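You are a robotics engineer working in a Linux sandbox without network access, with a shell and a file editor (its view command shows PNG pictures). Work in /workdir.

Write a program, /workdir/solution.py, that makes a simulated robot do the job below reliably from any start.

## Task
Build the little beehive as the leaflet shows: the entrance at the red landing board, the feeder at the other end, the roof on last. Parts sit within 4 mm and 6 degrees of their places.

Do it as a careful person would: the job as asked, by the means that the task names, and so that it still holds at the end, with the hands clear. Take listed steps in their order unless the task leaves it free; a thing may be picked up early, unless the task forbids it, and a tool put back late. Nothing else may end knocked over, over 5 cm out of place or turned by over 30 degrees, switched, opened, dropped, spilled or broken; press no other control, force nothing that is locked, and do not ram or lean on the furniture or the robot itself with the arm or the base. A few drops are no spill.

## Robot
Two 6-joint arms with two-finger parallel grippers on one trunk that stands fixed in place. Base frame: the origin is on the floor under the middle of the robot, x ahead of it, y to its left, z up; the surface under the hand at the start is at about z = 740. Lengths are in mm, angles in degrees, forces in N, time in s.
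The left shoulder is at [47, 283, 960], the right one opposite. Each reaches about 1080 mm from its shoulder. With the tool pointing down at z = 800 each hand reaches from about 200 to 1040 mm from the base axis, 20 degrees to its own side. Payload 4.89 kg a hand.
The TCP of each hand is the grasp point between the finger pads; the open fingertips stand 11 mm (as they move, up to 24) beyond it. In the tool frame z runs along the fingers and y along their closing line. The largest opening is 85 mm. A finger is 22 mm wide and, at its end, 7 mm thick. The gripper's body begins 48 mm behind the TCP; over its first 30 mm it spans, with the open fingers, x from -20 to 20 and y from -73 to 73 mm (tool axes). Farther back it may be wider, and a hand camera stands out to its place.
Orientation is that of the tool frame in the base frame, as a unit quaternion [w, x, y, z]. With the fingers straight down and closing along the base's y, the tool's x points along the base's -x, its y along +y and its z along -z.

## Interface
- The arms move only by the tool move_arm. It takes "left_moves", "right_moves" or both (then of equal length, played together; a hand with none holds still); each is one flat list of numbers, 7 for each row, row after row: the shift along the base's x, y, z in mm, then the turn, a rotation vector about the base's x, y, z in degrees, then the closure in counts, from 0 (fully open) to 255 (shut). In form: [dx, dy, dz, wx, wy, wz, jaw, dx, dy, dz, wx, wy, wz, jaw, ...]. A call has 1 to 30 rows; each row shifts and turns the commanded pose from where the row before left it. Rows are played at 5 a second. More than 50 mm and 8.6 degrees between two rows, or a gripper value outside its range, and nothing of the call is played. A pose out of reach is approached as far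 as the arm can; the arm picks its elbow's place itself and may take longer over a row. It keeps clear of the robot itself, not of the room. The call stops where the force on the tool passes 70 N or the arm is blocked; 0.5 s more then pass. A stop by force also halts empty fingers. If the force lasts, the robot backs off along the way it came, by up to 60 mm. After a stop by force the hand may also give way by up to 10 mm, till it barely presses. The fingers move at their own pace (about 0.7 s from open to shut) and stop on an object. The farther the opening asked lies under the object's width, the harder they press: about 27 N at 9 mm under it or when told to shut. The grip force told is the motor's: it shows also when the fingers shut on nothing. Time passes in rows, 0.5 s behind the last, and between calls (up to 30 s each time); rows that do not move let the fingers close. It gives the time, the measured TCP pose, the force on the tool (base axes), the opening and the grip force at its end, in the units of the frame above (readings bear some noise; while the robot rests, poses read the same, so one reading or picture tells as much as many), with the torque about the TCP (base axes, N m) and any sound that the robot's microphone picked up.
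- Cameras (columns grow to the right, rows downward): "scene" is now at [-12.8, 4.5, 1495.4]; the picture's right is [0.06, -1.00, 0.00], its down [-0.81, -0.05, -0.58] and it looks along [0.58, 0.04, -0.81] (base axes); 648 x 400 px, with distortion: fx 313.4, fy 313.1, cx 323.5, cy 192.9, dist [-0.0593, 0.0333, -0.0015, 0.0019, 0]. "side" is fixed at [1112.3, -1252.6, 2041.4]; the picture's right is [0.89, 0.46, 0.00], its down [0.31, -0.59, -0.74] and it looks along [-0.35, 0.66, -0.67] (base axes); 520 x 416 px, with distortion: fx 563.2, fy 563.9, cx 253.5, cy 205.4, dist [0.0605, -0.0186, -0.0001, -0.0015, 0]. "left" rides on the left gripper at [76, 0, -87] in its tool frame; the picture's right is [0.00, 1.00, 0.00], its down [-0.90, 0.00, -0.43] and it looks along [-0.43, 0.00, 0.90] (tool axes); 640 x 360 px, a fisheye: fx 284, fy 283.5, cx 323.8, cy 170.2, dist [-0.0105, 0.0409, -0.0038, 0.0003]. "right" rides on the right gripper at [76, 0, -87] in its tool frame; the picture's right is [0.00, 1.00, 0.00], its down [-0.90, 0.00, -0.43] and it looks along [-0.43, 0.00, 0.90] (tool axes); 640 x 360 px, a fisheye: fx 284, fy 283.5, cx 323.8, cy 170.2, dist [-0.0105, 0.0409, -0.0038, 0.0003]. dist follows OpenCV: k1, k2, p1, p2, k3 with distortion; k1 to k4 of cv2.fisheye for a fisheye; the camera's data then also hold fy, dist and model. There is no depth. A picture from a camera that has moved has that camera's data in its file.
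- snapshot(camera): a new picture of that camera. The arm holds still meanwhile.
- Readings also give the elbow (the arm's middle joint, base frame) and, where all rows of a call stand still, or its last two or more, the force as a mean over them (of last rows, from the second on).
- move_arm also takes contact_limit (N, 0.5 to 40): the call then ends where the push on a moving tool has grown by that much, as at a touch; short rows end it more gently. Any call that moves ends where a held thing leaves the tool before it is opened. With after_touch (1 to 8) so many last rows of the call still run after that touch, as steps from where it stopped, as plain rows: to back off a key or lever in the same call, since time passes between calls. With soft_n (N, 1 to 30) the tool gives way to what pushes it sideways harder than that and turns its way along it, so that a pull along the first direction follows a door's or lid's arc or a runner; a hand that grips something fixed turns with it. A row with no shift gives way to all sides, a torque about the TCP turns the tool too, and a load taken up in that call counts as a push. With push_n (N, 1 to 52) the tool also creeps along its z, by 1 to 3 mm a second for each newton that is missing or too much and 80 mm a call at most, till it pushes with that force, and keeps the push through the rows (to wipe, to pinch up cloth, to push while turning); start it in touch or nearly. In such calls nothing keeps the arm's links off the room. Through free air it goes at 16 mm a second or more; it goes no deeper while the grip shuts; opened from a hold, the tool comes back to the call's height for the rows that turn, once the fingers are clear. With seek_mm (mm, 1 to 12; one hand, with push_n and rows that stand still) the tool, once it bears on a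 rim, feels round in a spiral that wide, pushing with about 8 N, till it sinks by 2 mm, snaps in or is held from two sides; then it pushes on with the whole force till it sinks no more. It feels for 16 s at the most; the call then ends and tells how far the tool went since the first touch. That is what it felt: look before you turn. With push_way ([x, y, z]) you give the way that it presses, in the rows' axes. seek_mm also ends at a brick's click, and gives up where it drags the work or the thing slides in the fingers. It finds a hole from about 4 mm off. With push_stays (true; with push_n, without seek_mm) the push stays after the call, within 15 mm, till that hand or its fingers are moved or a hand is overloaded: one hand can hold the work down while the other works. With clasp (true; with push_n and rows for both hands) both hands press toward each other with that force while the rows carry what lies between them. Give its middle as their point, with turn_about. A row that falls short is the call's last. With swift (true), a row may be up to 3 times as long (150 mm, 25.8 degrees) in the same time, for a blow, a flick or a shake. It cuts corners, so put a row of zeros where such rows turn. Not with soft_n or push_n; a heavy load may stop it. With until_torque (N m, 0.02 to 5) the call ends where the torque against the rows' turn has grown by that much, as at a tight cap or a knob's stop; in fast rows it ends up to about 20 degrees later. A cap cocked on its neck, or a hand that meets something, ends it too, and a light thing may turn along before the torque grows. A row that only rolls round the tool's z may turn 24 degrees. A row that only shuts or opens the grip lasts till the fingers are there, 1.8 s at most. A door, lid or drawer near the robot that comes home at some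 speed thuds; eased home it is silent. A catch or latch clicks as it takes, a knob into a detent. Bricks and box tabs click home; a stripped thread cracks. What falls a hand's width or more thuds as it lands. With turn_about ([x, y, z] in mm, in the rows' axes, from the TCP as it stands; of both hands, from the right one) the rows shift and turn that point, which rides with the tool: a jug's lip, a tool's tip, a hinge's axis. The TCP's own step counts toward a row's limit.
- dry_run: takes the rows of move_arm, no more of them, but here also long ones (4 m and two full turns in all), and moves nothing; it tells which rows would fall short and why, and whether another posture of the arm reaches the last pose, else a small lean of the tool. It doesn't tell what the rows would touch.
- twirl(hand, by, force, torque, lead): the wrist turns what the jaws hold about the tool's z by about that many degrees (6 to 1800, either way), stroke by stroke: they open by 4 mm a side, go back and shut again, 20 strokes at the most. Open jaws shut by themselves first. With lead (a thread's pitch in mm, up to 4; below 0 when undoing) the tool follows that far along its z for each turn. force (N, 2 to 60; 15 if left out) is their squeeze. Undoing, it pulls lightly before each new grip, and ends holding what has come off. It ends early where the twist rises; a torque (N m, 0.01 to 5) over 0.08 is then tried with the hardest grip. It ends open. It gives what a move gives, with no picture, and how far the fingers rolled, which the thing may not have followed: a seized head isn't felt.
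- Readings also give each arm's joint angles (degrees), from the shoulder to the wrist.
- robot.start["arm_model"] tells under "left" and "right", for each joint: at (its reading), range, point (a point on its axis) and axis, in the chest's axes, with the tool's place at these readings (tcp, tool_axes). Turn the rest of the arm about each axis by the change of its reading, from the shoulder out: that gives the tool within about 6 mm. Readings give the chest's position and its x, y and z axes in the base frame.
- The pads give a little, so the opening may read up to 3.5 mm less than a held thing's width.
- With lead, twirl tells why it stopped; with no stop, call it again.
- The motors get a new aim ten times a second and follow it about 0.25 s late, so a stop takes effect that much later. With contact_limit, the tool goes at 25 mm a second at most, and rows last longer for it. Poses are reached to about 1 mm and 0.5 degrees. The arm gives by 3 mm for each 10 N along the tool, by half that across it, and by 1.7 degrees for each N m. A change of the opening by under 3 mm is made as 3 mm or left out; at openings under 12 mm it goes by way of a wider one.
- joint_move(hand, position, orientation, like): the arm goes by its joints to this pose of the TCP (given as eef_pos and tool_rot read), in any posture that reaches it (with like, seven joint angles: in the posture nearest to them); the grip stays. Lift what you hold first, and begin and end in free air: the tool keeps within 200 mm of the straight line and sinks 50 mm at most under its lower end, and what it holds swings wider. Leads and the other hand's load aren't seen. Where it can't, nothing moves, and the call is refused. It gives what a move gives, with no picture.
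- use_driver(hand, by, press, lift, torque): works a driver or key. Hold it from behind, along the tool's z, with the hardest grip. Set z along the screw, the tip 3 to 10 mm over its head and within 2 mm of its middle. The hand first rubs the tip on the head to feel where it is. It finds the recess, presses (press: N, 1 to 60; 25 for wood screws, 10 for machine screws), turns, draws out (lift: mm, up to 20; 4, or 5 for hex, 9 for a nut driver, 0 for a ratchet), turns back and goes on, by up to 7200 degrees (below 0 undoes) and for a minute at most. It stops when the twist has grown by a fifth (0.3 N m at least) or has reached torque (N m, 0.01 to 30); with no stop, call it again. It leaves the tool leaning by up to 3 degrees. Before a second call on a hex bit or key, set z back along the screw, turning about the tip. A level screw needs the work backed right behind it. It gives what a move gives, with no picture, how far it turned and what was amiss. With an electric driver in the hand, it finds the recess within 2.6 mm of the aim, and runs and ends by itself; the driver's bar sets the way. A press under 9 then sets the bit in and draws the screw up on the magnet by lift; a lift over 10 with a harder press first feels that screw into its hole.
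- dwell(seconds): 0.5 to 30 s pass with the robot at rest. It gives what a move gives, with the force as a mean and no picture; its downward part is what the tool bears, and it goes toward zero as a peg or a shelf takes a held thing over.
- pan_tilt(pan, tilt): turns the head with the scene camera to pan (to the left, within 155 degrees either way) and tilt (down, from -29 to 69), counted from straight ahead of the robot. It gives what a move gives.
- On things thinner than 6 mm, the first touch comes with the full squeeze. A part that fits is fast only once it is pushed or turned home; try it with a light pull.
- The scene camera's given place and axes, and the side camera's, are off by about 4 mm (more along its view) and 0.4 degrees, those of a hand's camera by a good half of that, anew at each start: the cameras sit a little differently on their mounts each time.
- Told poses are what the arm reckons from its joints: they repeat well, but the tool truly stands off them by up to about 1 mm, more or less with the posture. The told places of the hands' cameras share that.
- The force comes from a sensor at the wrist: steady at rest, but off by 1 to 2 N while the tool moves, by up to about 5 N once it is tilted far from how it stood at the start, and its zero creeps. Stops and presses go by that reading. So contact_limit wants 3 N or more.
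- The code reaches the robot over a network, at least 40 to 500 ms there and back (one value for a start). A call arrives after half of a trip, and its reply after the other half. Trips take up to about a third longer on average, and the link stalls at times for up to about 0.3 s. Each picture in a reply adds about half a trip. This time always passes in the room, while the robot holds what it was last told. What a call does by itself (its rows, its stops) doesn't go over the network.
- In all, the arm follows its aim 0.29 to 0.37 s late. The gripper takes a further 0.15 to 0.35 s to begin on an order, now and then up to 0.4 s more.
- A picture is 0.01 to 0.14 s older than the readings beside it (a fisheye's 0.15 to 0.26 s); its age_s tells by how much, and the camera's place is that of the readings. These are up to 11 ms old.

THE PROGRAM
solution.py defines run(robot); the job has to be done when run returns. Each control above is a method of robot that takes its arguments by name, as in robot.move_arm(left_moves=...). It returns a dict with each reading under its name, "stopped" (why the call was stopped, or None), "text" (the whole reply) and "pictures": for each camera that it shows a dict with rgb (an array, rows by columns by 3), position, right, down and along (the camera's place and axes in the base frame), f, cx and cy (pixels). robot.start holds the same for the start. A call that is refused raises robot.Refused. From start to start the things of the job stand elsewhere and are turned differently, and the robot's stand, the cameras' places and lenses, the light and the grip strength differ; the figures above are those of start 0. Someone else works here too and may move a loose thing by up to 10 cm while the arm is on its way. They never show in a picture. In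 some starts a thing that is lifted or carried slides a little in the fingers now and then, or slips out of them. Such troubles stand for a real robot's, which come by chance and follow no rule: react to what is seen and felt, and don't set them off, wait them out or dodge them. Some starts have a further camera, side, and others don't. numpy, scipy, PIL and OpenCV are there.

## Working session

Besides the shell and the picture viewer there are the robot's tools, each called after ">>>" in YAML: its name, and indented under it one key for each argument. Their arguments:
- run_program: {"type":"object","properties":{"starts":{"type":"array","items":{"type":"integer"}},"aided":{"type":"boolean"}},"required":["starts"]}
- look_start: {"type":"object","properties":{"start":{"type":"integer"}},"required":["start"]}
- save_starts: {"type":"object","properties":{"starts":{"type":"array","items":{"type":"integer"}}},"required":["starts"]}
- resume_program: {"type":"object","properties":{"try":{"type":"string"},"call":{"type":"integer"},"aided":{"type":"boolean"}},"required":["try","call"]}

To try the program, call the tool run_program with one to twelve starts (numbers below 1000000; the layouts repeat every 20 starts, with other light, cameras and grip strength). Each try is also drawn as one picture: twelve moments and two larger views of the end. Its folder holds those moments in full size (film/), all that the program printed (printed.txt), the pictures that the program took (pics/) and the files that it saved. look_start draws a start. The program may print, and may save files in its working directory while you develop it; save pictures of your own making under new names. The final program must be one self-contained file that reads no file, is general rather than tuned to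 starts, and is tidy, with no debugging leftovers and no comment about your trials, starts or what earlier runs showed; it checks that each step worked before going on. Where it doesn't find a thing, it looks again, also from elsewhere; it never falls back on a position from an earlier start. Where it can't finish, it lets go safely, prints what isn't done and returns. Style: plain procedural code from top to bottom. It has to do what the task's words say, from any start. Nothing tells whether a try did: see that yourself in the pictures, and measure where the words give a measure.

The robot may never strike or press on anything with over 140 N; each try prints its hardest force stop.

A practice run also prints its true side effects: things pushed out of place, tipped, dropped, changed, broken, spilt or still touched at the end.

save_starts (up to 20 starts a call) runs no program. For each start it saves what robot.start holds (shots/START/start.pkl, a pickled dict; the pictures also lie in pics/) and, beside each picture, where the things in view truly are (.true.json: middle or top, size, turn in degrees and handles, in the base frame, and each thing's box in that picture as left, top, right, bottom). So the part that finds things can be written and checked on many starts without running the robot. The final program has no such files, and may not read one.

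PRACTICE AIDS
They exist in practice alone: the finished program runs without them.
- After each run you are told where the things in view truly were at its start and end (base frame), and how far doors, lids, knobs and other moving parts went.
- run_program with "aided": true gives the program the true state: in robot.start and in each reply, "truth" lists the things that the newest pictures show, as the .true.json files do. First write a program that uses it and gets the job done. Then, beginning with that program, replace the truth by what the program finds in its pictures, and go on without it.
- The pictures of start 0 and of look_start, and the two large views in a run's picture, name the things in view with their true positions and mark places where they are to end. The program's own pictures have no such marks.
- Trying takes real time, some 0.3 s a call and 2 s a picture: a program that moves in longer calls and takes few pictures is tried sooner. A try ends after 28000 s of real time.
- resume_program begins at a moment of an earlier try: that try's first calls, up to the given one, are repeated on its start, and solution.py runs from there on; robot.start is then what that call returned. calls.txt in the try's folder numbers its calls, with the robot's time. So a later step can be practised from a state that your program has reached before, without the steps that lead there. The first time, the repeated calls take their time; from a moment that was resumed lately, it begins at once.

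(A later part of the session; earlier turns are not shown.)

```bash
cd /workdir; cat src/70_plan.py src/75_survey.py
```

```text
# ---------------------------------------------------------------- choosing the hand, the part and the grip

LUG_SEAT = WALL_HEIGHT - NOTCH_DEPTH
STEPS = ([("post", shift(i * HALF_LENGTH, j * HALF_WIDTH) @ turn(z=90 * k)) for k, (i, j) in enumerate(CORNERS)]
         + [("side wall", shift(y=s * HALF_WIDTH)) for s in (-1, 1)]
         + [("plain wall", shift(-HALF_LENGTH) @ turn(z=90)), ("entrance wall", shift(HALF_LENGTH) @ turn(z=90)),
            ("slide", shift(HALF_LENGTH + 7.5) @ turn(z=90)), ("feeder", shift(NOTCHES[0], 0, LUG_SEAT - 85) @ turn(z=90))]
         + [("frame", shift(NOTCHES[k], 0, LUG_SEAT - 83) @ turn(z=90)) for k in (5, 1, 2, 3, 4)]
         + [("crown board", shift(z=WALL_HEIGHT)), ("cork", shift(z=WALL_HEIGHT - 0.5)), ("roof", shift(z=WALL_HEIGHT - 6.5))])

# For each kind: the height over its seat at which it begins to engage, and the turns that leave it the same.
FITS = {"post": (16, (0,)), "side wall": (110, (0, 180)), "plain wall": (110, (0, 180)), "entrance wall": (110, (0,)),
        "slide": (32, (0,)), "feeder": (NOTCH_DEPTH, (0, 180)), "frame": (NOTCH_DEPTH, (0, 180)),
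        "crown board": (9, (0, 180)), "cork": (12.5, (0, 90, 180, 270)), "roof": (30, (0, 180))}
RELEASE = 4.5  # how much wider than a part the fingers open to let it go


def make_grip(point, depth, width, play, yaw, tilt=0.0, drop=0.0, cost=0.0, slack=np.inf):
    """A hold on a part: the pads meet it over this depth round the point, and come in with play on each side of its
    width. With drop, the part is let go that far over its seat, because the fingers have no room lower down. A part
    that slides in the fingers by more than the slack is taken anew. The hand comes from so far back."""
    pads = shift(*point) @ turn(z=yaw) @ turn(y=tilt) @ DOWN
    pose = pads @ shift(z=depth / 2 - tip_reach(width))
    return {"pads": pads, "pose": pose, "approach": pose, "swing": [], "depth": depth, "width": width,
            "opening": width + 2 * play, "drop": drop, "cost": cost, "slack": slack, "back": max(45, depth + 17)}


def grips_of(kind):
    if kind == "post":
        return ([make_grip((0, 0, WALL_HEIGHT - depth / 2), depth, 28, 7, yaw, cost=cost)
                 for depth, cost in ((40, 0), (28, 2)) for yaw in (0, 90, 180, 270)]
                + [make_grip((0, 0, 92), 10, 28, 5, yaw, side * tilt, cost=8 + tilt / 30)
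                   for yaw in (0, 90, 180, 270) for tilt in (30, 45, 60) for side in (-1, 1)])
    if kind == "slide":
        return [make_grip((0, -16.5, 38.5), 15, 14, 3.5, 90, -tilt, cost=tilt / 20) for tilt in (11, 14, 17, 20)]
    if kind == "feeder":
        return [make_grip((0, s * 10.5, 94 - depth / 2), depth, 3, 2.8, yaw, cost=cost)
                for depth, cost in ((32, 0), (24, 2)) for s in (-1, 1) for yaw in (0, 180)]
    if kind == "frame":
        return [make_grip((0, 0, 92 - depth / 2), depth, 16, 3, yaw, drop=drop, cost=drop)
                for depth, drop in ((18, 0), (10.5, 5.5)) for yaw in (0, 180)]
    if kind == "crown board":
        return [make_grip((s * 52, 0, 17), 14 - abs(tilt) / 3, 14, 7, yaw, tilt, cost=abs(tilt) / 5)
                for s in (-1, 1) for yaw in (90, 270) for tilt in (0, -15, 15)]
    if kind == "cork":
        return [make_grip((0, 0, 17), 11, 38, 6, yaw, tilt, cost=abs(tilt) / 10)
                for yaw in range(0, 360, 30) for tilt in (0, 20)]
    if kind == "roof":
        return [make_grip((0, 0, 49), 19 - abs(tilt) / 3, 20, 7, yaw, tilt, cost=abs(tilt) / 5)
                for yaw in (0, 180) for tilt in (0, -15, 15)]
    return [make_grip((0, 0, WALL_HEIGHT - depth / 2), depth, 10, 6, yaw, cost=cost, slack=depth - 14)
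            for depth, cost in ((42, 0), (32, 2), (24, 4)) for yaw in (0, 180)]


def edge_grips():
    """Holds on the slide's side edges, from behind: for a slide that lies where its tab can't be gripped."""
    return [make_grip((0, 0, height), 13, 50, 3.5, yaw, side * lean, drop, cost=lean / 30 + drop / 10)
            for height, drop in ((33, 3), (24, 9)) for yaw, side in ((90, 1), (270, -1))
            for lean in (0, 15, 30, 45, 57, 70)]


def slanted(grip, slant, side):
    """This hold on a wall that lies flat: the hand comes at a slant and reaches under the rim with one finger.
    As it rises along the swing, the wall turns about its far rim into line with the fingers."""
    angle, width, rim = np.radians(slant), grip["width"], grip["pads"] @ shift(z=-grip["depth"] / 2)
    reach = (grip["depth"] - width * np.tan(angle)) * np.cos(angle)  # of the fingertips beyond the rim
    gap = (width + reach * np.sin(angle)) / np.cos(angle)
    approach = shift(y=-side * width / 2) @ turn(x=side * slant) @ shift(0, side * gap / 2, reach - tip_reach(gap))
    swing = [rim @ shift(0, side * WALL_HEIGHT * np.sin(a), WALL_HEIGHT * (1 - np.cos(a))) @ approach
             for a in angle * vec(0.35, 0.7, 1)]
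    return dict(grip, approach=rim @ approach, swing=swing, opening=gap + 7, cost=grip["cost"] + slant / 10)


def rough_grips(kind):
    """Holds that don't suit the part's seat, but do for setting it down elsewhere."""
    if kind == "post":
        return [make_grip(vec(0, 0, height) + apply(turn(z=yaw) @ turn(y=side * tilt), (0, 0, up)), 10, 28, 3.5, yaw,
                          side * tilt, cost=up / 2 + abs(height - 55) / 20)
                for height in (25, 55, 85) for up in (0, 7) for yaw in (0, 90, 180, 270)
                for tilt in (55, 90, 125) for side in (-1, 1)]
    boxes, grips = MODELS[kind]["boxes"], []
    for angle in range(0, 360, 45):
        sideways, _, outward = turn(y=angle)[:3, :3].T
        for along in (0,) if angle % 90 else (-44, 0, 44):
            rim = vec(0, 0, WALL_HEIGHT / 2) + np.round(outward) * vec(boxes[:, 0].max(), 0, WALL_HEIGHT / 2) + along * sideways
            if depth_outside(boxes, rim[None] - 2 * outward)[0] < 0:
                grips += [make_grip(rim - 16 * outward, 32, 10, 5, yaw, tilt, cost=abs(along) / 30)
                          for yaw, tilt in ((0, angle), (180, -angle))]
    grips += [slanted(grip, slant, side) for grip in grips for slant in (35, 45, 55) for side in (-1, 1)]
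    if kind == "side wall":  # by a tooth, with the fingers in the notches beside it
        grips += [make_grip((x, 0, WALL_HEIGHT + 7), 22, 18.3, 1.7, yaw, side * tilt, cost=abs(x) / 30)
                  for x in (-36, 0, 36) for yaw in (90, 270) for tilt in (30, 45, 60, 70) for side in (-1, 1)]
    return [grip for grip in grips
            if separation(grip["approach"], hand_boxes(grip["opening"]), np.eye(4), boxes, np.zeros(3)) > 1]


def stopovers(kind):
    """Where a post or a wall may be set down to be gripped anew, the best first: each a base, its seats and their
    entry height. A post is laid on the floor board; a wall is stood in its rack on any rim."""
    if kind == "post":
        return [(STATE["hive"], [lying(kind, turn(y=tilt) @ turn(z=yaw)) for tilt in (-90, 90) for yaw in (0, 90, 180, 270)], 4)]
    racks = [rack for rack in loose_parts("rack") if rack["holds"] == kind and "wall" in kind]
    return [(rack, [shift(x) @ lying(kind, turn(z=yaw) @ turn(y=angle)) for angle in angles for yaw in (0, 180)
                    for x in ((-84, 84) if kind == "side wall" and angle % 180 else (0,))], 24)
            for angles in ((0,), (90, 270), (180,)) for rack in racks]


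def loose_parts(kind):
    return [thing for thing in THINGS if thing["kind"] == kind and not thing["hand"]]


def all_but(part):
    return [thing for thing in THINGS if thing is not part]


def side_of(hand):
    return 1 if hand == "left" else -1


def free_hands():
    return [hand for hand in HANDS if not held_by(hand)]


def awkwardness(pose, opening, back, obstacles):
    """The cost of bringing the hand to this pose: infinite without room, else growing with narrowness and wrist turn."""
    if lean_of(pose) < 105:
        return np.inf
    boxes, up = hand_boxes(opening), (0, 0, 200)
    gap = min(clearance(start, boxes, obstacles, sweep)
              for start, sweep in ((pose, -back * pose[:3, 2]), (pose, up), (pose @ shift(z=-back), up)))
    return 12 / (gap + 1) + np.linalg.norm(step_of(pose @ inv(DOWN))[3:]) / 180 if gap > 0.3 else np.inf


def crossing(hand, pose):
    """The cost of having the hand's wrist on the other arm's side."""
    return max(0, -side_of(hand) * apply(pose, (0, 0, -250))[1] / 150) ** 2


def choose(parts, grips, base, seats, obstacles, burden=None):
    """The easiest way to bring one of the parts to one of the seats on the base: hand, part, grip and seat, or None.
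    That hand becomes the working one. The burden is a further cost for each hand."""
    options = []
    for grip in grips:
        ends = [shift(z=grip["drop"]) @ base["pose"] @ seat @ grip["pose"] for seat in seats]
        end_costs = [awkwardness(end, grip["width"] + RELEASE, grip["back"], obstacles) for end in ends]
        for part in parts:
            start = part["pose"] @ grip["approach"]
            cost = grip["cost"] + awkwardness(start, grip["opening"], grip["back"], all_but(part))
            for hand in free_hands():
                bother = (burden[hand] if burden else hand != STATE["working"]) + 10 * part.get("missed by", []).count(hand)
                options += [(cost + end_cost + bother + crossing(hand, start) + crossing(hand, end),
                             (hand, part, grip, seat), (start, end)) for seat, end, end_cost in zip(seats, ends, end_costs)]
    for cost, option, poses in sorted(options, key=lambda entry: entry[0]):
        hand = option[0]
        if cost < np.inf and all(can_reach(hand, shift(z=up) @ pose) for pose in poses for up in (0, 150)):
            if take_over(hand) and way_is_clear(hand, *poses):
                return option
    return None


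# ---------------------------------------------------------------- surveying the bench

def table_height():
    return STATE["hive"]["pose"][2, 3] - FLOOR_HEIGHT


def over_hive(x, y, z):
    return shift(*(STATE["hive"]["pose"][:3, 3] + vec(x, y, z)))


def park(hand):
    """Moves the hand aside, by its joints if the straight way fails. True if it got there."""
    goal = shift(430, side_of(hand) * 600, table_height() + 340) @ DOWN
    if travel(hand, goal, rest=0):
        call("joint_move", hand=hand, position=goal[:3, 3].tolist(), orientation=[0, 0, 1, 0],
             like=list(STATE["robot"].start["arm_model"][hand]["at"]))
    return distance(tool_pose(hand), goal) < 50


def take_over(hand):
    """Makes this hand the working one. False if the other can't move aside."""
    if STATE["working"] in (hand, None) or park(STATE["working"]):
        STATE["working"] = hand
    return STATE["working"] == hand


def looks_from(hand, poses):
    views = []
    for pose in poses if take_over(hand) else []:
        while room_around(hand, pose) < 15:
            pose = shift(z=20) @ pose
        if can_reach(hand, pose) and not travel(hand, pose, None if held_by(hand) else WIDEST):
            views.append(look(hand))
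    return views


def find_floor(views, area, model):
    """The floor board, with what stands on it, found by its red landing board."""
    found = []
    for _, pose in proposals(views, MODELS["landing board"], "red", shift(z=FLOOR_HEIGHT), area, 2):
        for yaw in (0, 180):
            hive = dict(make_thing("floor", pose @ turn(z=yaw) @ shift(-153.1)), model=model)
            found.append((fit(hive, views, (6, 6, 0.1, 0.01, 0.01, 3)).mean(), hive))
    support, hive = max(found, key=lambda entry: entry[0], default=(0, None))
    return hive if support > 0.2 else None


def first_sight():
    """Finds the floor board with the head's camera, turning the head if need be."""
    picture = STATE["robot"].start["pictures"]["scene"]
    for pan, tilt in ((0, 55), (25, 50), (-25, 50), (0, 40), (0, 68)):
        hive = find_floor([make_view("scene", picture)], ((150, 1000), (-600, 600), 740), MODELS["floor"])
        if hive:
            return hive
        call("pan_tilt", pan=pan, tilt=tilt)
        picture = STATE["robot"].snapshot(camera="scene")["pictures"]["scene"]
    return None


def bench_poses(hand, turned=0):
    places = ((-110, 340), (70, 340), (70, 100), (-110, 100))
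    return [over_hive(x, side_of(hand) * y, 310) @ turn(z=turned * side_of(hand)) @ DOWN for x, y in places]


def bench_area():
    x, y = STATE["hive"]["pose"][:2, 3]
    return (x - 260, x + 330), (y - 580, y + 580), table_height()


def survey_with(hand):
    """Views of the hand's half of the bench. Its camera is calibrated on the floor board."""
    hive, side = STATE["hive"], side_of(hand)
    for _ in range(3):
        views = looks_from(hand, bench_poses(hand))
        close = looks_from(hand, [over_hive(0, 0, 170) @ turn(z=side * yaw) @ turn(y=tilt) @ DOWN
                                  for yaw, tilt in ((90, 0), (90, 25), (0, 20), (-90, 25), (-90, 0))])
        MOUNT[hand] = np.eye(4)
        fit(hive, views + close, (8, 8, 3, 0.01, 0.01, 1.5))
        calibrate(views + close, [hive])
        hive.update({"pose": upright(hive["pose"]), "measured by": hand})
        if all(fit(dict(hive), [view], (0.5, 0.5, 0.5, 0, 0, 0.2)).mean() > 0.3 for view in close):
            break
        hive.update(find_floor(close[-2:], bench_area(), hive["model"]) or {})
    balance_colours(views + close, hive)
    return views + close[1::2]


def survey():
    """Finds the leaflet, the parts and their racks."""
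    for hand in HANDS:
        move(hand, [at_height(tool_pose(hand), max(tool_pose(hand)[2, 3], STATE["hive"]["pose"][2, 3] + 310))])
        park(hand)
    views = survey_with("right") + survey_with("left")
    THINGS.append(make_thing("table", shift(z=table_height())))
    THINGS.extend(find_leaflet(views, bench_area(), THINGS))
    for kind, (count, *_) in KINDS.items():
        parts = find(kind, views, bench_area(), THINGS, count)
        THINGS.extend(parts + racks_of(parts, table_height()))
    THINGS.extend(find_post_rack(loose_parts("post"), views, THINGS))


def looks_around(hand, part):
    """Close views of a part from four sides."""
    middle = shift(*middle_of(part))
    return looks_from(hand, [middle @ turn(z=yaw) @ turn(y=-20) @ DOWN @ shift(z=-140) for yaw in (135, 45, -45, -135)])


def confirmed(part, views):
    """Looks closely at a part. True, and the part is known from then on, if it is what it seemed to be."""
    middle, kind = middle_of(part), part["kind"]
    hand = max(free_hands(), key=lambda hand: side_of(hand) * middle[1] + 100 * (hand == STATE["working"]))
    THINGS.append(part)
    close = looks_around(hand, part)
    THINGS.pop()
    part = identify(kind, part["pose"], close + nearest_views(views, middle, 1), THINGS, fallen=True)
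    if part["kind"] != kind or part["match"] < (0.38 if KINDS[kind][1] == "wood" else 0.25):
        return False
    THINGS.append(dict(part, strayed=True))
    return True


def search_for(kind, last_seen=None):
    """Looks for one more part of a kind, first near where it was last seen, then all over the bench."""
    def found_in(area):
        return any(confirmed(part, views) for part in find(kind, views, area, THINGS, 4, fallen=True))

    hands, views = sorted(free_hands(), key=lambda hand: hand != STATE["working"]), []
    if last_seen is not None:
        x, y = last_seen[:2, 3]
        above = at_height(shift(max(x, STATE["hive"]["pose"][0, 3] - 110), y), table_height() + 320)
        views += looks_from(hands[0], [above @ turn(z=yaw) @ DOWN for yaw in (70, 0, -70)])
        if found_in(((x - 200, x + 200), (y - 200, y + 200), table_height())):
            return True
    for turned in (0, 60):
        for hand in hands:
            views += looks_from(hand, bench_poses(hand, turned))
        if found_in(bench_area()):
            return True
    return False


def best_fit(thing, poses, views, spread, pivot=np.eye(4)):
    """The support and the pose of the best among the fits that begin at these poses."""
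    trials = [dict(thing, pose=pose) for pose in poses]
    supports = [fit(trial, views, spread, all_but(thing), pivot).mean() for trial in trials]
    return max(supports), trials[np.argmax(supports)]["pose"]


def adjust(base, views):
    """Corrects the pose of the hive or of a rack. False if the views show that it isn't about there."""
    support, pose = best_fit(base, [base["pose"]], views, (1.2, 1.2, 0.1, 0.01, 0.01, 0.3))
    far_support, far_pose = best_fit(base, [base["pose"]], views, (6, 6, 0.1, 0.01, 0.01, 2))
    if far_support > support + 0.08:
        support, pose = far_support, far_pose
    if support > 0.28:
        base["pose"] = pose
    return support > 0.28 or support == 0


def measure_hive(hand):
    """Each arm reckons its poses a little differently, so the hand measures the hive for itself."""
    hive = STATE["hive"]
    for height in max(hive["model"]["boxes"][:, 2].max() + 90, 170), 320, 320:
        views = looks_from(hand, [over_hive(0, 0, height) @ turn(z=yaw) @ DOWN for yaw in (90, -90)])
        if adjust(hive, views):
            fit(hive, views, (0.5, 0.5, 0.7, 0.01, 0.01, 0.2), THINGS, search=False)
            break
        hive.update(find_floor(views, bench_area(), hive["model"]) or {})
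    hive["measured by"] = hand
```

```bash
cd /workdir; cat src/80_job.py; cat dev/tail.py; cat dev/x4.py dev/x4a.py dev/x4b.py
```

```text
# ---------------------------------------------------------------- taking and fitting a part

TRIALS = ((0, 0), (0, 0), (1.5, 0), (-1.5, 0), (0, 1.5), (0, -1.5))  # offsets of the tries at a seat, across and along it


def is_holding(hand, grip):
    return max(grip["width"] - 4.5, 0.5) < grip_width(hand) < grip["width"] + 3


def is_firm(part):
    grip = part["grip"]
    return is_holding(part["hand"], grip) and distance(part["pose"], inv(grip["pose"])) < grip["slack"]


def lose(part):
    """Forgets a part that is no longer where it was, and looks for it again."""
    last_seen = tool_pose(part["hand"]) @ part["pose"] if part["hand"] else part["pose"]
    THINGS[:] = all_but(part)
    search_for(part["kind"], last_seen)


def standoff(pose, grip):
    """Where the open hand stands to look at what it grips at this pose."""
    return with_room(pose @ shift(z=-grip["back"]), hand_boxes(WIDEST))


def take(hand, part, grip):
    """Looks at the part from close by, grips it and lifts it. True if it is held."""
    if travel(hand, standoff(part["pose"] @ grip["approach"], grip), WIDEST):
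        part.setdefault("missed by", []).append(hand)
        return False
    lean = 1.5 if lean_of(part["pose"]) > 1.5 or part["kind"] == "slide" else 0.1
    measure(part, [look(hand)], level_spread(part["kind"], 1.5, 0.3, lean, 1), THINGS)
    if part["match"] > 0.25:
        goal = part["pose"] @ grip["approach"]
        set_jaws(hand, grip["opening"])
        near = [goal @ shift(z=-grip["back"]), goal @ shift(z=-grip["depth"] - 4)]
        if not (move(hand, near, 25, 2) or move(hand, [goal], 4, 2, contact_limit=6)):
            x, _, z = (inv(tool_pose(hand)) @ goal)[:3, 3]
            set_jaws(hand, 0)
            move(hand, [part["pose"] @ pose for pose in grip["swing"]], 8)
            if is_holding(hand, grip):
                part.update(hand=hand, grip=grip, pose=shift(x, 0, z) @ inv(grip["pose"]))
                part["home"] = tool_pose(hand) @ part["pose"]
                move(hand, [shift(z=25) @ tool_pose(hand)], 10, 1)
                return True
            set_jaws(hand, grip["opening"])
        move(hand, near[:1], 15)
    lose(part)
    return False


def measure_held(part, view):
    """Measures the part in the fingers. It lies as before, unless the view clearly shows that it has slid down or
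    aside, or swung about the pads. The slide shows too few edges to tell more than the first."""
    def better(best, start, moves, spread, margin):
        support, pose = best_fit(part, [pads @ move @ inv(pads) @ start for move in moves], [view], spread, inv(start) @ pads)
        return (support, pose) if support > best[0] + margin else best

    gripped, depth = inv(part["grip"]["pose"]), part["grip"]["depth"]
    pads = view["tool"] @ gripped @ part["grip"]["pads"]
    pads = inv(view["tool"]) @ shift(*pads[:3, 3]) @ turn(z=yaw_of(pads @ turn(z=90)) - 90)
    best = better((0, part["pose"]), part["pose"], [shift()], (0.3, 0.3, 0.4, 0.15, 0.3, 0.2), 0)
    best = better(best, gripped, [shift(z=-way) for way in np.arange(0, depth - 1, 4)], (0.3, 0.3, 1.2, 0.15, 0.4, 0.2), 0.07)
    if part["kind"] != "slide":
        best = better(best, best[1], [shift(way) for way in (-9, -4, 4, 9)], (1.5, 0.3, 1.5, 0.15, 0.6, 0.2), 0.13)
        if best[0] < 0.3:
            best = better(best, best[1], [turn(y=angle) for angle in range(-36, 37, 4)], (1.5, 0.4, 3, 0.4, 1.5, 0.4), 0.15)
    part["pose"] = best[1]
    return best[0]


def sight(part, base):
    """Measures the part in the fingers and the base below it. False if the base isn't there."""
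    view = look(part["hand"])
    if is_holding(part["hand"], part["grip"]):
        measure_held(part, view)
    return adjust(base, [view])


def off_seat(part, base, seat):
    """How high the held part stands over its seat, and how far it leans from there."""
    pose, home = tool_pose(part["hand"]) @ part["pose"], base["pose"] @ seat
    return pose[2, 3] - home[2, 3], lean_of(pose @ inv(home))


def lower(part, base, seat, entry):
    """Brings the held part over its seat and lowers it there by feel. True once it is in."""
    def tool_at(height, across=0.0, along=0.0):
        return shift(z=height) @ base["pose"] @ seat @ shift(along, across) @ inv(part["pose"])

    hand, drop = part["hand"], part["grip"]["drop"]
    off_wall = -12 if part["kind"] == "slide" and base is STATE["hive"] else 0
    top = base["model"]["boxes"][:, 2].max() - apply(seat, corners_of(part["model"]["boxes"]))[:, 2].min()
    travel(hand, tool_at(max(top, entry) + 30, off_wall))
    if not sight(part, base):
        return False
    for offset in TRIALS:
        if is_firm(part):
            move(hand, [tool_at(entry + 12, off_wall / 2)], 10, 3, contact_limit=8)
            sight(part, base)
        if not is_firm(part):
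            break
        move(hand, [tool_at(entry + 4, *offset)], 4, 2, contact_limit=8)
        move(hand, [tool_at(max(entry - 10, drop), *offset)], 1.5, 2, contact_limit=8)
        sight(part, base)
        height, lean = off_seat(part, base, seat)
        if is_holding(hand, part["grip"]) and height < max(entry - 5, drop + 2) and lean < 3:
            for force in (10, 18, 28):
                if height > drop + 8:
                    move(hand, [tool_at(drop + 4, *offset)], 5, contact_limit=force)
                move(hand, [tool_at(drop or -3, *offset)], 1.5, contact_limit=force)
                height, lean = off_seat(part, base, seat)
                if height < drop + 2:
                    break
            if height < drop + 10:
                return True
        move(hand, [shift(z=max(entry + 18 - height, 3)) @ tool_pose(hand)], 10)
    return False


def let_go(part):
    hand, grip, gripping = part["hand"], part["grip"], tool_pose(part["hand"])
    part.update(hand=None, pose=gripping @ part["pose"])
    set_jaws(hand, grip["width"] + RELEASE)
    move(hand, [gripping @ shift(z=-grip["back"]), standoff(gripping, grip)], 10)
    set_jaws(hand, WIDEST)


def put_back(part):
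    """Sets a part that doesn't go in down where it was taken from."""
    hand, home = part["hand"], part["home"] @ inv(part["pose"])
    travel(hand, shift(z=100) @ home)
    move(hand, [shift(z=-2) @ home], 3, contact_limit=6)
    let_go(part)


def sits(part, base, seat, entry, views):
    """Checks in the views that the part is in its place: no higher or leaning pose may suit it clearly better."""
    part["pose"] = base["pose"] @ seat
    adjust(base, views)
    home, middle = base["pose"] @ seat, shift(*centre_of(part["model"]))
    support, part["pose"] = best_fit(part, [home], views, (0.8, 0.5, 0.7, 0.1, 0.2, 0.3), middle)
    amiss = [shift(z=up) @ home @ turn(y=tilt) for up in np.arange(6, min(entry, 30) + 4, 5) for tilt in (-4, 0, 4)]
    amiss_support, amiss_pose = best_fit(part, amiss, views, (0.8, 0.5, 1.5, 0.1, 1.2, 0.3), middle)
    if amiss_support > support + 0.1:
        support, part["pose"] = amiss_support, amiss_pose
    part["match"] = support * min(1.0, colour_share(part, KINDS[part["kind"]][1], views, THINGS) / 0.4)
    return part["match"] > 0.2 and distance(part["pose"], home) < 3.5


def deliver(part, base, seat, entry):
    """Fits the held part into its seat, lets go and checks it. True if it sits there."""
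    hand = part["hand"]
    if not take_over(hand):
        return False
    for _ in range(2):
        if lower(part, base, seat, entry):
            let_go(part)
            view = look(hand)
            if sits(part, base, seat, entry, [view]) or sits(part, base, seat, entry, [view] + looks_around(hand, part)):
                return True
            if part["match"] <= 0.2:
                lose(part)
            return False
        if not is_holding(hand, part["grip"]):
            lose(part)
            return False
        if not is_firm(part):
            break
        measure_hive(hand)
    put_back(part)
    return False


def join_hive(part, seat):
    """Makes the seated part a piece of the hive's model."""
    hive, model = STATE["hive"], part["model"]
    ends = np.stack([apply(seat, model["boxes"][:, :, i]) for i in (0, 1)], 2)
    edges = np.c_[apply(seat, model["edges"][:, :3]), model["edges"][:, 3:] @ seat[:3, :3].T]
    hive["model"] = {"boxes": np.vstack([hive["model"]["boxes"], np.sort(ends, 2)]),
                     "edges": np.vstack([hive["model"]["edges"], edges])}
    THINGS[:] = all_but(part)


# ---------------------------------------------------------------- the job

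def lying_slides():
    return [slide for slide in loose_parts("slide") if lean_of(slide["pose"]) > 10]


def pick_up_slide():
    """A lying slide can only be taken by its edges. Takes it so, on its way to the holder where it will stand."""
    for rack in loose_parts("post rack"):
        for _ in range(3):
            obstacles = [thing for thing in THINGS if thing["kind"] not in ("post", "slide")]
            burden = {hand: sum(crossing(other, post["pose"]) for post in loose_parts("post"))
                      for hand, other in (HANDS, HANDS[::-1])}
            option = choose(lying_slides(), edge_grips(), rack, [turn(z=90), turn(z=-90)], obstacles, burden)
            if option:
                hand, slide, grip, slide["seat"] = option
                take(hand, slide, grip)


def stand_slide():
    """Stands a slide that is held by its edges in its holder."""
    for slide in [thing for thing in THINGS if thing["hand"]]:
        if deliver(slide, loose_parts("post rack")[0], slide["seat"], 20):
            slide["pose"] = slide["pose"] @ turn(x=3.5)  # it leans toward its tab


def set_anew(part):
    """Sets a post or a wall that lies awkwardly down where it can be gripped better. False if there is no way to."""
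    for base, seats, entry in stopovers(part["kind"]):
        others = [thing for thing in all_but(part) if thing is not base and "rack" not in thing["kind"]]
        seats = [seat for seat in seats if clearance(base["pose"] @ seat, part["model"]["boxes"], others, (0, 0, 200)) > 3]
        option = choose([part], rough_grips(part["kind"]), base, seats, all_but(part))
        if option:
            hand, _, grip, seat = option
            if take(hand, part, grip):
                deliver(part, base, seat, entry)
            return True
    return False


def fit_part(kind, seat):
    """Fits a part of this kind into its seat in the hive, trying anew after each mishap. True if it sits there."""
    hive, (entry, turns) = STATE["hive"], FITS[kind]
    for _ in range(9):
        if kind == "slide":
            pick_up_slide()
        if kind != "post":
            stand_slide()
        if not loose_parts(kind) and not search_for(kind):
            return False
        parts = loose_parts(kind)
        strays = [part for part in parts if part.pop("strayed", False)]
        parts = [part for part in parts if distance(part["pose"], hive["pose"] @ seat) < 60] or strays or parts
        obstacles = [thing for thing in THINGS if thing["kind"] != kind]
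        option = choose(parts, grips_of(kind), hive, [seat @ turn(z=yaw) for yaw in turns], obstacles)
        if not option:
            if not set_anew(parts[0]) and not strays:
                lose(parts[0])
            continue
        hand, part, grip, turned_seat = option
        if hive["measured by"] != hand:
            measure_hive(hand)
        if take(hand, part, grip) and deliver(part, hive, turned_seat, entry):
            join_hive(part, turned_seat)
            return True
        hive["measured by"] = None
    return False


def build_hive():
    """Works through the leaflet's steps. Gives those that are left undone."""
    STATE["hive"] = first_sight()
    if not STATE["hive"]:
        return STEPS
    THINGS.append(STATE["hive"])
    survey()
    pick_up_slide()
    done = 0
    while done < len(STEPS) and fit_part(*STEPS[done]):
        done += 1
    for part in [thing for thing in THINGS if thing["hand"]]:
        if take_over(part["hand"]):
            put_back(part)
    park(STATE["working"])
    return STEPS[done:]


def run(robot):
    begin(robot)
    left = build_hive()
    print("Not fitted: " + ", ".join(kind for kind, _ in left) if left else "The hive is built.")


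# ---- development hooks
import pickle as _pk, time as _time, traceback as _tb
np.set_printoptions(suppress=True, precision=2, linewidth=170)
def fmt(T): return np.round(np.r_[T[:3, 3], Rotation.from_matrix(T[:3, :3]).as_euler('xyz', degrees=True)], 1).tolist()
def _r(v, n=1): return np.round(np.array(v, float), n).tolist()
_LOG = open('log.txt', 'a'); _D = [0]; _N = [0]; _C = [0]; _T0 = _time.time()
def log(*a): print('%6.1f' % STATE.get('reading', {}).get('clock', 0), ' ' * _D[0], *a, file=_LOG, flush=True)
_look = look
_TR = [None]
def look(hand):
    r = STATE["robot"].snapshot(camera=hand); _TR[0] = r.get('truth')
    v = make_view(hand, r["pictures"][hand], STATE["reading"][hand + "_eef_pos"], grip_width(hand)); _C[0] += 1
    _N[0] += 1
    keep = {k: v[k] for k in ('camera', 'told', 'tool', 'opening', 'focal', 'centre', 'dist', 'fisheye')}
    _pk.dump(dict(view=keep, png=cv2.imencode('.png', v['raw'])[1], mount=dict(MOUNT), gains=dict(GAINS), things=[{k: t[k] for k in t if k != 'model' or t['model'] is not MODELS.get(t['kind'])} for t in THINGS], clock=STATE['reading'].get('clock'), truth=_TR[0]), open('view%03d.pkl' % _N[0], 'wb'))
    v['n'] = _N[0]
    p = held_by(hand); x = ''
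    if p and _TR[0]:
        P = tool_pose(hand) @ p['pose']; c = apply(P, centre_of(p['model'])); t = min(_TR[0], key=lambda t: np.linalg.norm(c - t['centre']))
        x = 'TRUE %s off %s yaw %s tilt %s' % (t['name'], _r(t['centre'] - c), _r(wrap(t['yaw'] - yaw_of(P))), t['tilt'])
    log('LOOK', _N[0], hand, x)
    return v
_make_view = make_view
def make_view(camera, picture, *a, **k):
    v = _make_view(camera, picture, *a, **k); v['raw'] = picture['rgb']; return v
_call = call; _A = [None]
def call(name, **a):
    for h in HANDS:
        if h + '_moves' in a:
            _A[0] = tool_pose(h)
            for r in np.reshape(a[h + '_moves'], (-1, 7)):
                p = _A[0][:3, 3] + r[:3]; _A[0] = turn(*r[3:6]) @ _A[0]; _A[0][:3, 3] = p
    st = _call(name, **a); _C[0] += 1
    for h in HANDS:
        if h + '_moves' in a:
            R = STATE['reading']; T = tool_pose(h); A = _A[0]
            log('.', _C[0], h[0], len(a[h + '_moves']) // 7, 'cl%s' % a['contact_limit'] if 'contact_limit' in a else '', _r(T[:3, 3]), 'err', _r(T[:3, 3] - A[:3, 3]), _r(step_of(T @ inv(A))[3:]), 'F', _r(felt(h)), _r(R[h + '_ft_torque'], 2), 'w', _r(grip_width(h)), _r(R[h + '_grip_force'], 0),
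                ('STOP ' + str(st).replace('the force on the tool changed by as much as was asked; the commanded pose now lies on the', '').replace('stopped in ', '')[:(30 if 'as was asked' in str(st) else 300)]) if st else ('SHORT ' + R['text'][R['text'].find('out of reach'):][:200].replace('\n', ' ') if 'out of reach' in R['text'] else ''), *[l[:200] for l in R['text'].split('\n') if 'sound' in l.lower() or 'hear' in l.lower()])
    return st
_fit = fit
def fit(thing, views, spread, others=(), pivot=np.eye(4), search=True):
    p = thing['pose']; s = _fit(thing, views, spread, others, pivot, search)
    if not _Q[0]: log('fit', thing['kind'], thing['hand'] or '', 'd', _r(step_of(inv(p @ pivot) @ thing['pose'] @ pivot), 2), 'sup %.2f n %d' % (s.mean(), len(s)), fmt(thing['pose']))
    return s
_Q = [0]
def _short(x):
    if isinstance(x, dict): return x.get('kind', 'view') + (str(fmt(x['pose'])) + ('m%.2f' % x['match'] if 'match' in x else '') if 'kind' in x else '') if 'width' not in x else 'grip' + str(fmt(x['pose']))
    if isinstance(x, np.ndarray): return str(fmt(x)) if x.shape == (4, 4) else str(_r(x)) if x.size < 8 else 'array'
    if isinstance(x, (list, tuple)): return '(' + ', '.join(_short(i) for i in x[:6]) + ')'
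    if isinstance(x, float): return '%.2f' % x
    return str(x)
def _wrap(name, quiet=False, args=True):
    if name not in globals(): return
    f = globals()[name]
    def g(*a, **k):
        log('>', name, _short(a[:3]) if args else ''); _D[0] += 1; _Q[0] += quiet
        try: r = f(*a, **k)
        finally: _D[0] -= 1; _Q[0] -= quiet
        log('<', name, _short(r), *([_short(a[name == 'take'])] if name in ('sits', 'take', 'confirmed') else []))
        return r
    globals()[name] = g
for _n in 'fit_part take lower let_go sits park survey search_for lose put_back measure_hive deliver sight confirmed'.split(): _wrap(_n)
_bf = best_fit
def best_fit(thing, poses, views, spread, pivot=np.eye(4)):
    _Q[0] += 1
    try: r = _bf(thing, poses, views, spread, pivot)
    finally: _Q[0] -= 1
    log('best', thing['kind'], thing['hand'] or '', len(poses), 'd', _r(step_of(inv(thing['pose'] @ pivot) @ r[1] @ pivot), 1), 'sup %.2f' % r[0])
    return r
for _n in 'find find_leaflet find_floor find_post_rack'.split(): _wrap(_n, True, False)
_wrap('choose', args=False)
_wic = way_is_clear
def way_is_clear(*a):
    r = _wic(*a); _C[0] += 1
    if not r: log('DRY-F', a[0], fmt(a[1]), fmt(a[2]))
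    return r
_ho = off_seat
def off_seat(*a):
    r = _ho(*a); log('height %.2f lean %.1f' % r); return r
_run = run
def run(robot):
    try: _run(robot)
    except Exception: log(_tb.format_exc()); raise
    finally: log('END real %.0f cpu %.0f' % (_time.time() - _T0, _time.process_time()))


# ---- forced drops
_take = take; _TAKEN = {}
def take(hand, part, grip):
    ok = _take(hand, part, grip); kind = part["kind"]
    if ok:
        _TAKEN[kind] = _TAKEN.get(kind, 0) + 1
        if _TAKEN[kind] in _DROPS.get(kind, ()):
            rng = np.random.default_rng(int(abs(part["home"][0, 3]) * 1000)); n = int(rng.integers(*_ROWS)); T = tool_pose(hand)
            rows = np.reshape(rows_through(hand, route(hand, T, shift(z=130) @ T, 45))[hand + "_moves"], (-1, 7)); rows[n:, 6] = round(255 * (1 - (grip["width"] + 2) / WIDEST))
            log("DROP", kind, n); call("move_arm", **{hand + "_moves": rows.ravel().tolist()}); set_jaws(hand, grip["width"] + 3); set_jaws(hand, 0)
    return ok
_wrap('confirmed', args=True)
_DROPS = {"post": (1, 3, 5)}; _ROWS = (1, 4); STEPS = STEPS[:4]
_DROPS = {"side wall": (1, 3), "feeder": (1,), "frame": (1, 4), "crown board": (1,), "roof": (1,)}; _ROWS = (1, 4)
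```

```bash
cd /workdir; cat dev/t56.py; cat dev/fallen.py | head -80; cat dev/t34.py; cat dev/lib.py
```

```text
exec(open('/workdir/dev/fallen.py').read())
way_is_clear=lambda *a: True
take_over=lambda h: True
def natural(run,kind):
    L=open('/workdir/runs/%s/log.txt'%run).read().split('\n')
    dr=[i for i,l in enumerate(L) if 'DROP' in l or 'left the tool' in l]
    if run=='021_start63': dr=dr[:1]
    k=[i for i,l in enumerate(L) if '> search_for' in l and i>dr[-1]][0]
    ns=[int(re.search(r'LOOK (\d+)',l)[1]) for l in L[k:] if 'LOOK' in l]; last=eval(L[k].split('search_for')[1].split(',',1)[1][:-1])
    v=loadn(run,ns[1]); tr=min([t for t in v['truth'] if kind.split()[0] in t['name']],key=lambda t:-t['tilt'])
    return (run,kind,ns[0],ns[3],ns[7],tr['centre'],tr['yaw'],tr['tilt'],last)
N0=len(CASES)
CASES+=[natural(*a) for a in (('022_start63','plain wall'),('021_start63','post'),('020_start11','side wall'),('020_start4','side wall'),('020_start6','side wall'),('020_start7','side wall'),('020_start9','side wall'))]
def gdesc(o): return '%s hand-tilt %.0f>%.0f %s'%(o[0][0],180-lean_of(o[1]['pose']@o[2]['approach']),180-lean_of(o[3]@o[2]['pose']),'slant' if o[2]['swing'] else 'w%d'%o[2]['width'])
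def one(i):
    c=CASES[i]; hv=[loadn(c[0],n) for n in range(c[2],c[3])]; vs=[loadn(c[0],n) for n in range(c[3],c[4])]; fake(int(c[0].split('start')[1])); MOUNT.update(hv[0]['mount']); THINGS[:]=things_of(hv[0])
    hive=STATE['hive']=[t for t in THINGS if t['kind']=='floor'][0]; x,y=c[8][:2]; t=time.time(); kind=c[1]
    F=find(c[1],hv,((x-200,x+200),(y-200,y+200),table_height()),THINGS,4,True); s='%d %s %s tilt %s yaw %s (%.0fs) '%(i,c[0],c[1],c[7],c[6],time.time()-t)
    for k,p in enumerate(F):
        q=identify(p['kind'],p['pose'],vs+hv[:1],THINGS,True); s+='[%.2f>%.2f %s off %.0f lean %.0f yaw %.0f]'%(p['match'],q['match'],q['kind'][:5],np.linalg.norm(middle_of(q)-c[5]),lean_of(q['pose']),yaw_of(q['pose']))
        if np.linalg.norm(middle_of(q)-c[5])<8: break
    else: return s
    if i<N0 and kind in('plain wall','entrance wall'): THINGS[:]=[t for t in THINGS if t['kind'] not in ('side wall','plain wall')]
    THINGS.append(q); t=time.time(); pickle.dump((c,THINGS),open('/tmp/case%d.pkl'%i,'wb'))
    seat=[s_ for k,s_ in STEPS if k==kind][-1]
    for rnd in range(4):
        o=choose([q],grips_of(kind),hive,[seat@turn(z=y) for y in FITS[kind][1]],[t for t in THINGS if t['kind']!=kind])
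        if o: s+=' | DIRECT '+gdesc(o); break
        for base,seats,entry in stopovers(kind):
            others=[t for t in all_but(q) if t is not base and 'rack' not in t['kind']]
            seats=[x for x in seats if clearance(base['pose']@x,q['model']['boxes'],others,(0,0,200))>3]
            o=choose([q],rough_grips(kind),base,seats,all_but(q))
            if o: break
        if not o: s+=' | STUCK'; break
        s+=' | '+gdesc(o)+' lean %.0f'%lean_of(o[3]); q['pose']=base['pose']@o[3]
    return s+' %.0fs'%(time.time()-t)
if __name__=='__main__':
    from multiprocessing import Pool
    ids=[int(a) for a in sys.argv[1:]] or [0,8,15,45,19,10,11,17,27,34,54,61]+list(range(N0,len(CASES)))
    for s in Pool().imap(one,ids,1): print(s,flush=True)
import os; os.environ['OMP_NUM_THREADS']=os.environ['OPENBLAS_NUM_THREADS']='1'
exec(open('/workdir/dev/lib.py').read())
import re,time
cv2.setNumThreads(1)
CASES=[(os.path.basename(r),)+eval(l.split('CASE')[1]) for r in sorted(glob.glob('/workdir/runs/018_*')) for l in open(r+'/log.txt') if 'CASE' in l]
def odd(c): return c[4]>c[3] and (c[7]>2 or c[1]=='cork')
exec(open('/workdir/dev/fallen.py').read())
way_is_clear=lambda *a: True
take_over=lambda h: True
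def one(i):
    c=CASES[i]; hv=[loadn(c[0],n) for n in range(c[2],c[3])]; vs=[loadn(c[0],n) for n in range(c[3],c[4])]; fake(int(c[0].split('start')[1])); MOUNT.update(hv[0]['mount']); THINGS[:]=things_of(hv[0])
    hive=STATE['hive']=[t for t in THINGS if t['kind']=='floor'][0]; x,y=c[8][:2]
    F=find(c[1],hv,((x-200,x+200),(y-200,y+200),table_height()),THINGS,4,True); s='%d %s tilt %s '%(i,c[1],c[7])
    for k,p in enumerate(F):
        q=identify(p['kind'],p['pose'],vs+hv[:1],THINGS,True); s+='[%.2f>%.2f off %.0f]'%(p['match'],q['match'],np.linalg.norm(middle_of(q)-c[5]))
        if np.linalg.norm(middle_of(q)-c[5])<8: break
    else: return s
    THINGS.append(q); t=time.time()
    for kind,seat in STEPS:
        if kind==c[1]:
            o=choose([q],grips_of(kind),hive,[seat@turn(z=y) for y in FITS[kind][1]],[t for t in THINGS if t['kind']!=kind])
            s+=' | '+('none' if not o else '%s t%.0f'%(o[0][0],lean_of(o[2]['pose']@DOWN)))
    return s+' %.0fs'%(time.time()-t)
if __name__=='__main__':
    from multiprocessing import Pool
    ids=[int(a) for a in sys.argv[1:]] or [i for i,c in enumerate(CASES) if odd(c) and c[1]!='cork' and (c[7]<60 or c[1]=='post')]
    for s in Pool().map(one,ids,1): print(s)
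import glob, pickle, sys
for _f in sorted(glob.glob('/workdir/src/*.py')):
    exec(compile(open(_f).read(), _f, 'exec'))
def qpose(st, h):
    q = st[h+'_tool_rot']; T = shift(*st[h+'_eef_pos']); T[:3, :3] = Rotation.from_quat([q[1], q[2], q[3], q[0]]).as_matrix(); return T
def loadv(f, h=None):
    d = pickle.load(open(f, 'rb')); st = d['state']
    if h is None: h = min(('left', 'right'), key=lambda h: np.linalg.norm(np.array(st[h+'_eef_pos'])-d['pic']['position']))
    v = make_view(h, d['pic'], st[h+'_eef_pos'], st[h+'_grip_width']); v['raw'] = d['pic']['rgb']; v['name'] = f.split('/')[-1][:-4]; v['state'] = st
    return v
def draw(view, things, others=(), sc=3, crop=True, gamma=0.8):
    raw = view.get('raw', (view['rgb']*255).astype(np.uint8))
    im = cv2.resize((255*(raw[:, :, ::-1]/255.)**gamma).astype(np.uint8), None, fx=sc, fy=sc, interpolation=cv2.INTER_CUBIC)
    allp = []
    for t in things:
        for s in gather([view], t, list(things)+list(others), 4):
            miss, trust = pull(s, np.zeros(len(s['local'])), 0.8)
            for p, tr in zip(s['pixels'], trust):
                q = (p+.5)*sc-.5; allp.append(q)
                cv2.circle(im, (int(q[0]*16), int(q[1]*16)), 16, (255, 255, 0) if tr > .25 else (255, 0, 255), -1, cv2.LINE_AA, 4)
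    if crop and allp:
        a = np.maximum(np.min(allp, 0)-25, 0).astype(int); b = (np.max(allp, 0)+25).astype(int)
        im = im[a[1]:b[1], a[0]:b[0]]
    im = im[::-1, ::-1].copy() if view['fisheye'] else im.copy()
    cv2.putText(im, view.get('name', ''), (3, 14), 0, .5, (0, 255, 255), 1)
    return im
def pack(ims, W=1900):
    rows = [[]]
    for i in ims:
        if i.shape[1] > W: i = i[:, :W-2]
        if sum(k.shape[1]+2 for k in rows[-1])+i.shape[1]+2 > W: rows.append([])
        rows[-1].append(i)
    out = []
    for l in rows:
        if not l: continue
        H = max(i.shape[0] for i in l); r = np.hstack([cv2.copyMakeBorder(i, 0, H-i.shape[0]+2, 0, 2, 0) for i in l]); out.append(r)
    W = max(r.shape[1] for r in out)
    return np.vstack([cv2.copyMakeBorder(r, 0, 0, 0, W-r.shape[1], 0) for r in out])
def ortho(view, pose, ra, rb, sc=4, grid=10, gamma=.7):
    s = np.arange(ra[0], ra[1], 1/sc); t = np.arange(rb[1], rb[0], -1/sc)
    P = np.stack(np.broadcast_arrays(s[None, :], t[:, None], 0.), -1)
    uv = project(view, apply(pose, P)).astype(np.float32)
    raw = view.get('raw', (view['rgb']*255).astype(np.uint8))
    im = cv2.remap((255*(raw[:, :, ::-1]/255.)**gamma).astype(np.uint8), uv[..., 0], uv[..., 1], cv2.INTER_CUBIC)
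    ov = im.copy()
    for v in np.arange(np.ceil(ra[0]/grid)*grid, ra[1], grid):
        x = int(round((v-ra[0])*sc)); cv2.line(ov, (x, 0), (x, im.shape[0]), (255, 255, 0), 1)
    for v in np.arange(np.ceil(rb[0]/grid)*grid, rb[1], grid):
        y = int(round((rb[1]-v)*sc)); cv2.line(ov, (0, y), (im.shape[1], y), (255, 255, 0), 1)
    im = cv2.addWeighted(im, .78, ov, .22, 0)
    lab = grid*max(1, int(np.ceil(36/(grid*sc))))
    for v in np.arange(np.ceil(ra[0]/lab)*lab, ra[1], lab): cv2.putText(im, '%d' % v, (int((v-ra[0])*sc)-8, 10), 0, .35, (0, 255, 255), 1)
    for v in np.arange(np.ceil(rb[0]/lab)*lab, rb[1], lab): cv2.putText(im, '%d' % v, (0, int((rb[1]-v)*sc)+4), 0, .35, (0, 255, 255), 1)
    return im
def fmt(T): return np.round(np.r_[T[:3, 3], Rotation.from_matrix(T[:3, :3]).as_euler('xyz', degrees=True)], 2).tolist()
np.set_printoptions(suppress=True, precision=2, linewidth=170)
def dimfit(builder, dims, groups, free, its=4, others=()):
    """groups: (views, pose, hand, spread); builder(dims) -> model; fits the dims named in free"""
    things = [dict(kind='x', model=builder(dims), pose=g[1], hand=g[2]) for g in groups]
    for it in range(its):
        m0 = builder(dims); 
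        for t in things: t['model'] = m0
        dE = []
        for k in free:
            d = dict(dims); d[k] += 1e-4; e = builder(d)['edges']
            if e.shape != m0['edges'].shape:
                d[k] -= 2e-4; e = builder(d)['edges']; dE.append(-(e[:, :3]-m0['edges'][:, :3])/1e-4)
            else: dE.append((e[:, :3]-m0['edges'][:, :3])/1e-4)
        terms = []; n = len(free)+6*len(things)
        for i, (t, g) in enumerate(zip(things, groups)):
            if it == 0: fit(t, g[0], g[3], list(things)+list(others))
            for s in gather(g[0], t, list(things)+list(others), 6):
                J = np.zeros((len(s['local']), n)); J[:, len(free)+6*i:len(free)+6*i+6] = offset_slopes(s, np.eye(4))
                for j, de in enumerate(dE):
                    s2 = dict(s); s2['local'] = s['local']+.05*de[np.linalg.norm(m0['edges'][None, :, :3]-s['local'][:, None], axis=2).argmin(1)]
                    J[:, j] = edge_offsets(s2, pose_in(s['view'], t), eye_of(s['view']))/.05
                terms.append((s, J))
        sp = np.r_[np.full(len(free), 3.), np.ravel([np.maximum(g[3], 1e-3) for g in groups])]; x = np.zeros(n)
        for _ in range(8):
            A, b = np.diag(sp**-2), -x/sp**2
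            for s, J in terms:
                miss, tr = pull(s, J@x, [2.5, 1.5, 1, 1, 1, 1, 1, 1][it]); A = A+(J.T*tr)@J; b = b+(J.T*tr)@miss
            x = x+np.linalg.solve(A, b)
        for j, k in enumerate(free): dims[k] += x[j]
        for i, t in enumerate(things): t['pose'] = t['pose']@nudge(x[len(free)+6*i:len(free)+6*i+6])
    sd = np.sqrt(np.diag(np.linalg.inv(A)))*.5
    print({k: '%.2f+-%.2f' % (dims[k], sd[j]) for j, k in enumerate(free)})
    m0 = builder(dims)
    for t in things: t['model'] = m0; print('  pose', fmt(t['pose']))
    return things
OFF={0:(0,0),5:(0,0),16:(0,0),19:(0,0),1:(0,-50),18:(0,-50),2:(-50,-100),7:(-50,-100),17:(-50,-100),3:(-100,0),8:(-100,0),12:(-100,0),4:(100,0),9:(100,0),10:(100,0),14:(100,0),15:(100,0),6:(-50,0),11:(-100,100),13:(-100,100)}
_GR=[None]
def set_gains(run):
    if _GR[0]==run: return
    _GR[0]=run; old=dict(MOUNT)
    try:
        ref=loadn(run,19); MOUNT.update(ref['mount']); vs=[loadn(run,n) for n in range(1,19)]
        for h in HANDS: balance_colours([v for v in vs if v['camera']==h],things_of(ref)[0])
    except FileNotFoundError: pass
    MOUNT.update(old)
def loadn(run, n):
    d = pickle.load(open('/workdir/runs/%s/view%03d.pkl' % (run, n), 'rb')); v = dict(d['view'])
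    set_gains(run)
    v['raw'] = cv2.imdecode(d['png'], 1); rgb = cv2.GaussianBlur(v['raw'].astype(np.float32) / 255, (0, 0), 0.7)
    v.update(rgb=rgb, lab=cv2.cvtColor(rgb, cv2.COLOR_RGB2Lab) * np.float32([1, 1.3, 1.3]), name='%s:%d' % (run, n), mount=d['mount'], things=d['things'], clock=d['clock'], truth=d.get('truth'))
    return v
def ray(v, px):
    px = vec(639-px[0], 359-px[1]); from scipy.optimize import least_squares
    r = least_squares(lambda a: to_pixels(v, vec(a[0], a[1], 1))-px, [0.01, 0.01]).x
    E = eye_of(v); return E[:3, 3], unit(E[:3, :3]@vec(*r, 1))
def onz(v, px, z=740):
    o, d = ray(v, px); return o+d*(z-o[2])/d[2]
def tri(*obs):
    A = np.zeros((3, 3)); b = np.zeros(3)
    for v, px in obs:
        o, d = ray(v, px); M = np.eye(3)-np.outer(d, d); A += M; b += M@o
    return np.linalg.solve(A, b)
def things_of(v):
    return [dict(t, model=t.get('model', MODELS.get(t['kind']))) for t in v['things']]
class FakeRobot: pass
def fake(start):
    r = FakeRobot(); r.start = pickle.load(open('/workdir/shots/%d/start.pkl' % (start % 20), 'rb')); begin(r); return r
def topmap(things, centre, half=220, sc=2, extra=()):
    im = np.full((int(2*half*sc),)*2+(3,), 255, np.uint8)
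    def px(P): return np.c_[(half-(P[:, 1]-centre[1]))*sc, (half-(P[:, 0]-centre[0]))*sc].astype(np.int32)
    cols = {'slide': (0, 0, 255), 'feeder': (0, 160, 0), 'leaflet': (128, 128, 128), 'side wall': (255, 0, 0), 'floor': (0, 120, 200)}
    for pose, boxes, c in [(t['pose'], t['model']['boxes'], cols.get(t['kind'], (60, 80, 100))) for t in things if t['kind'] != 'table' and not t['hand']]+[(p, b, (255, 0, 255)) for p, b in extra]:
        for b in boxes: cv2.polylines(im, [cv2.convexHull(px(apply(pose, corners_of(b[None]))))], True, c, 1, cv2.LINE_AA)
    return im
def why(pose, opening, obstacles):
    b = hand_boxes(opening)
    return [(t['kind'], round(g, 1), round(g2, 1)) for t in obstacles for g, g2 in [(clearance(pose, b, [t], -45*pose[:3, 2]), clearance(pose, b, [t], (0, 0, 200)))] if min(g, g2) < 5]
_things_of = things_of
def things_of(v):
    th = _things_of(v); hive = [t for t in th if t['kind'] == 'floor']
    for t in th:
        if t['kind'] == 'rack' and 'holds' not in t:
            n = np.ptp(t['model']['boxes'][0, 0]); y = t['pose'][1, 3] - hive[0]['pose'][1, 3]
            t['holds'] = 'side wall' if n > 200 else 'frame' if n < 100 else 'plain wall' if y > 310 else 'entrance wall'
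            t['model'] = shape([], plain=KINDS[t['holds']][3])
    return th
```

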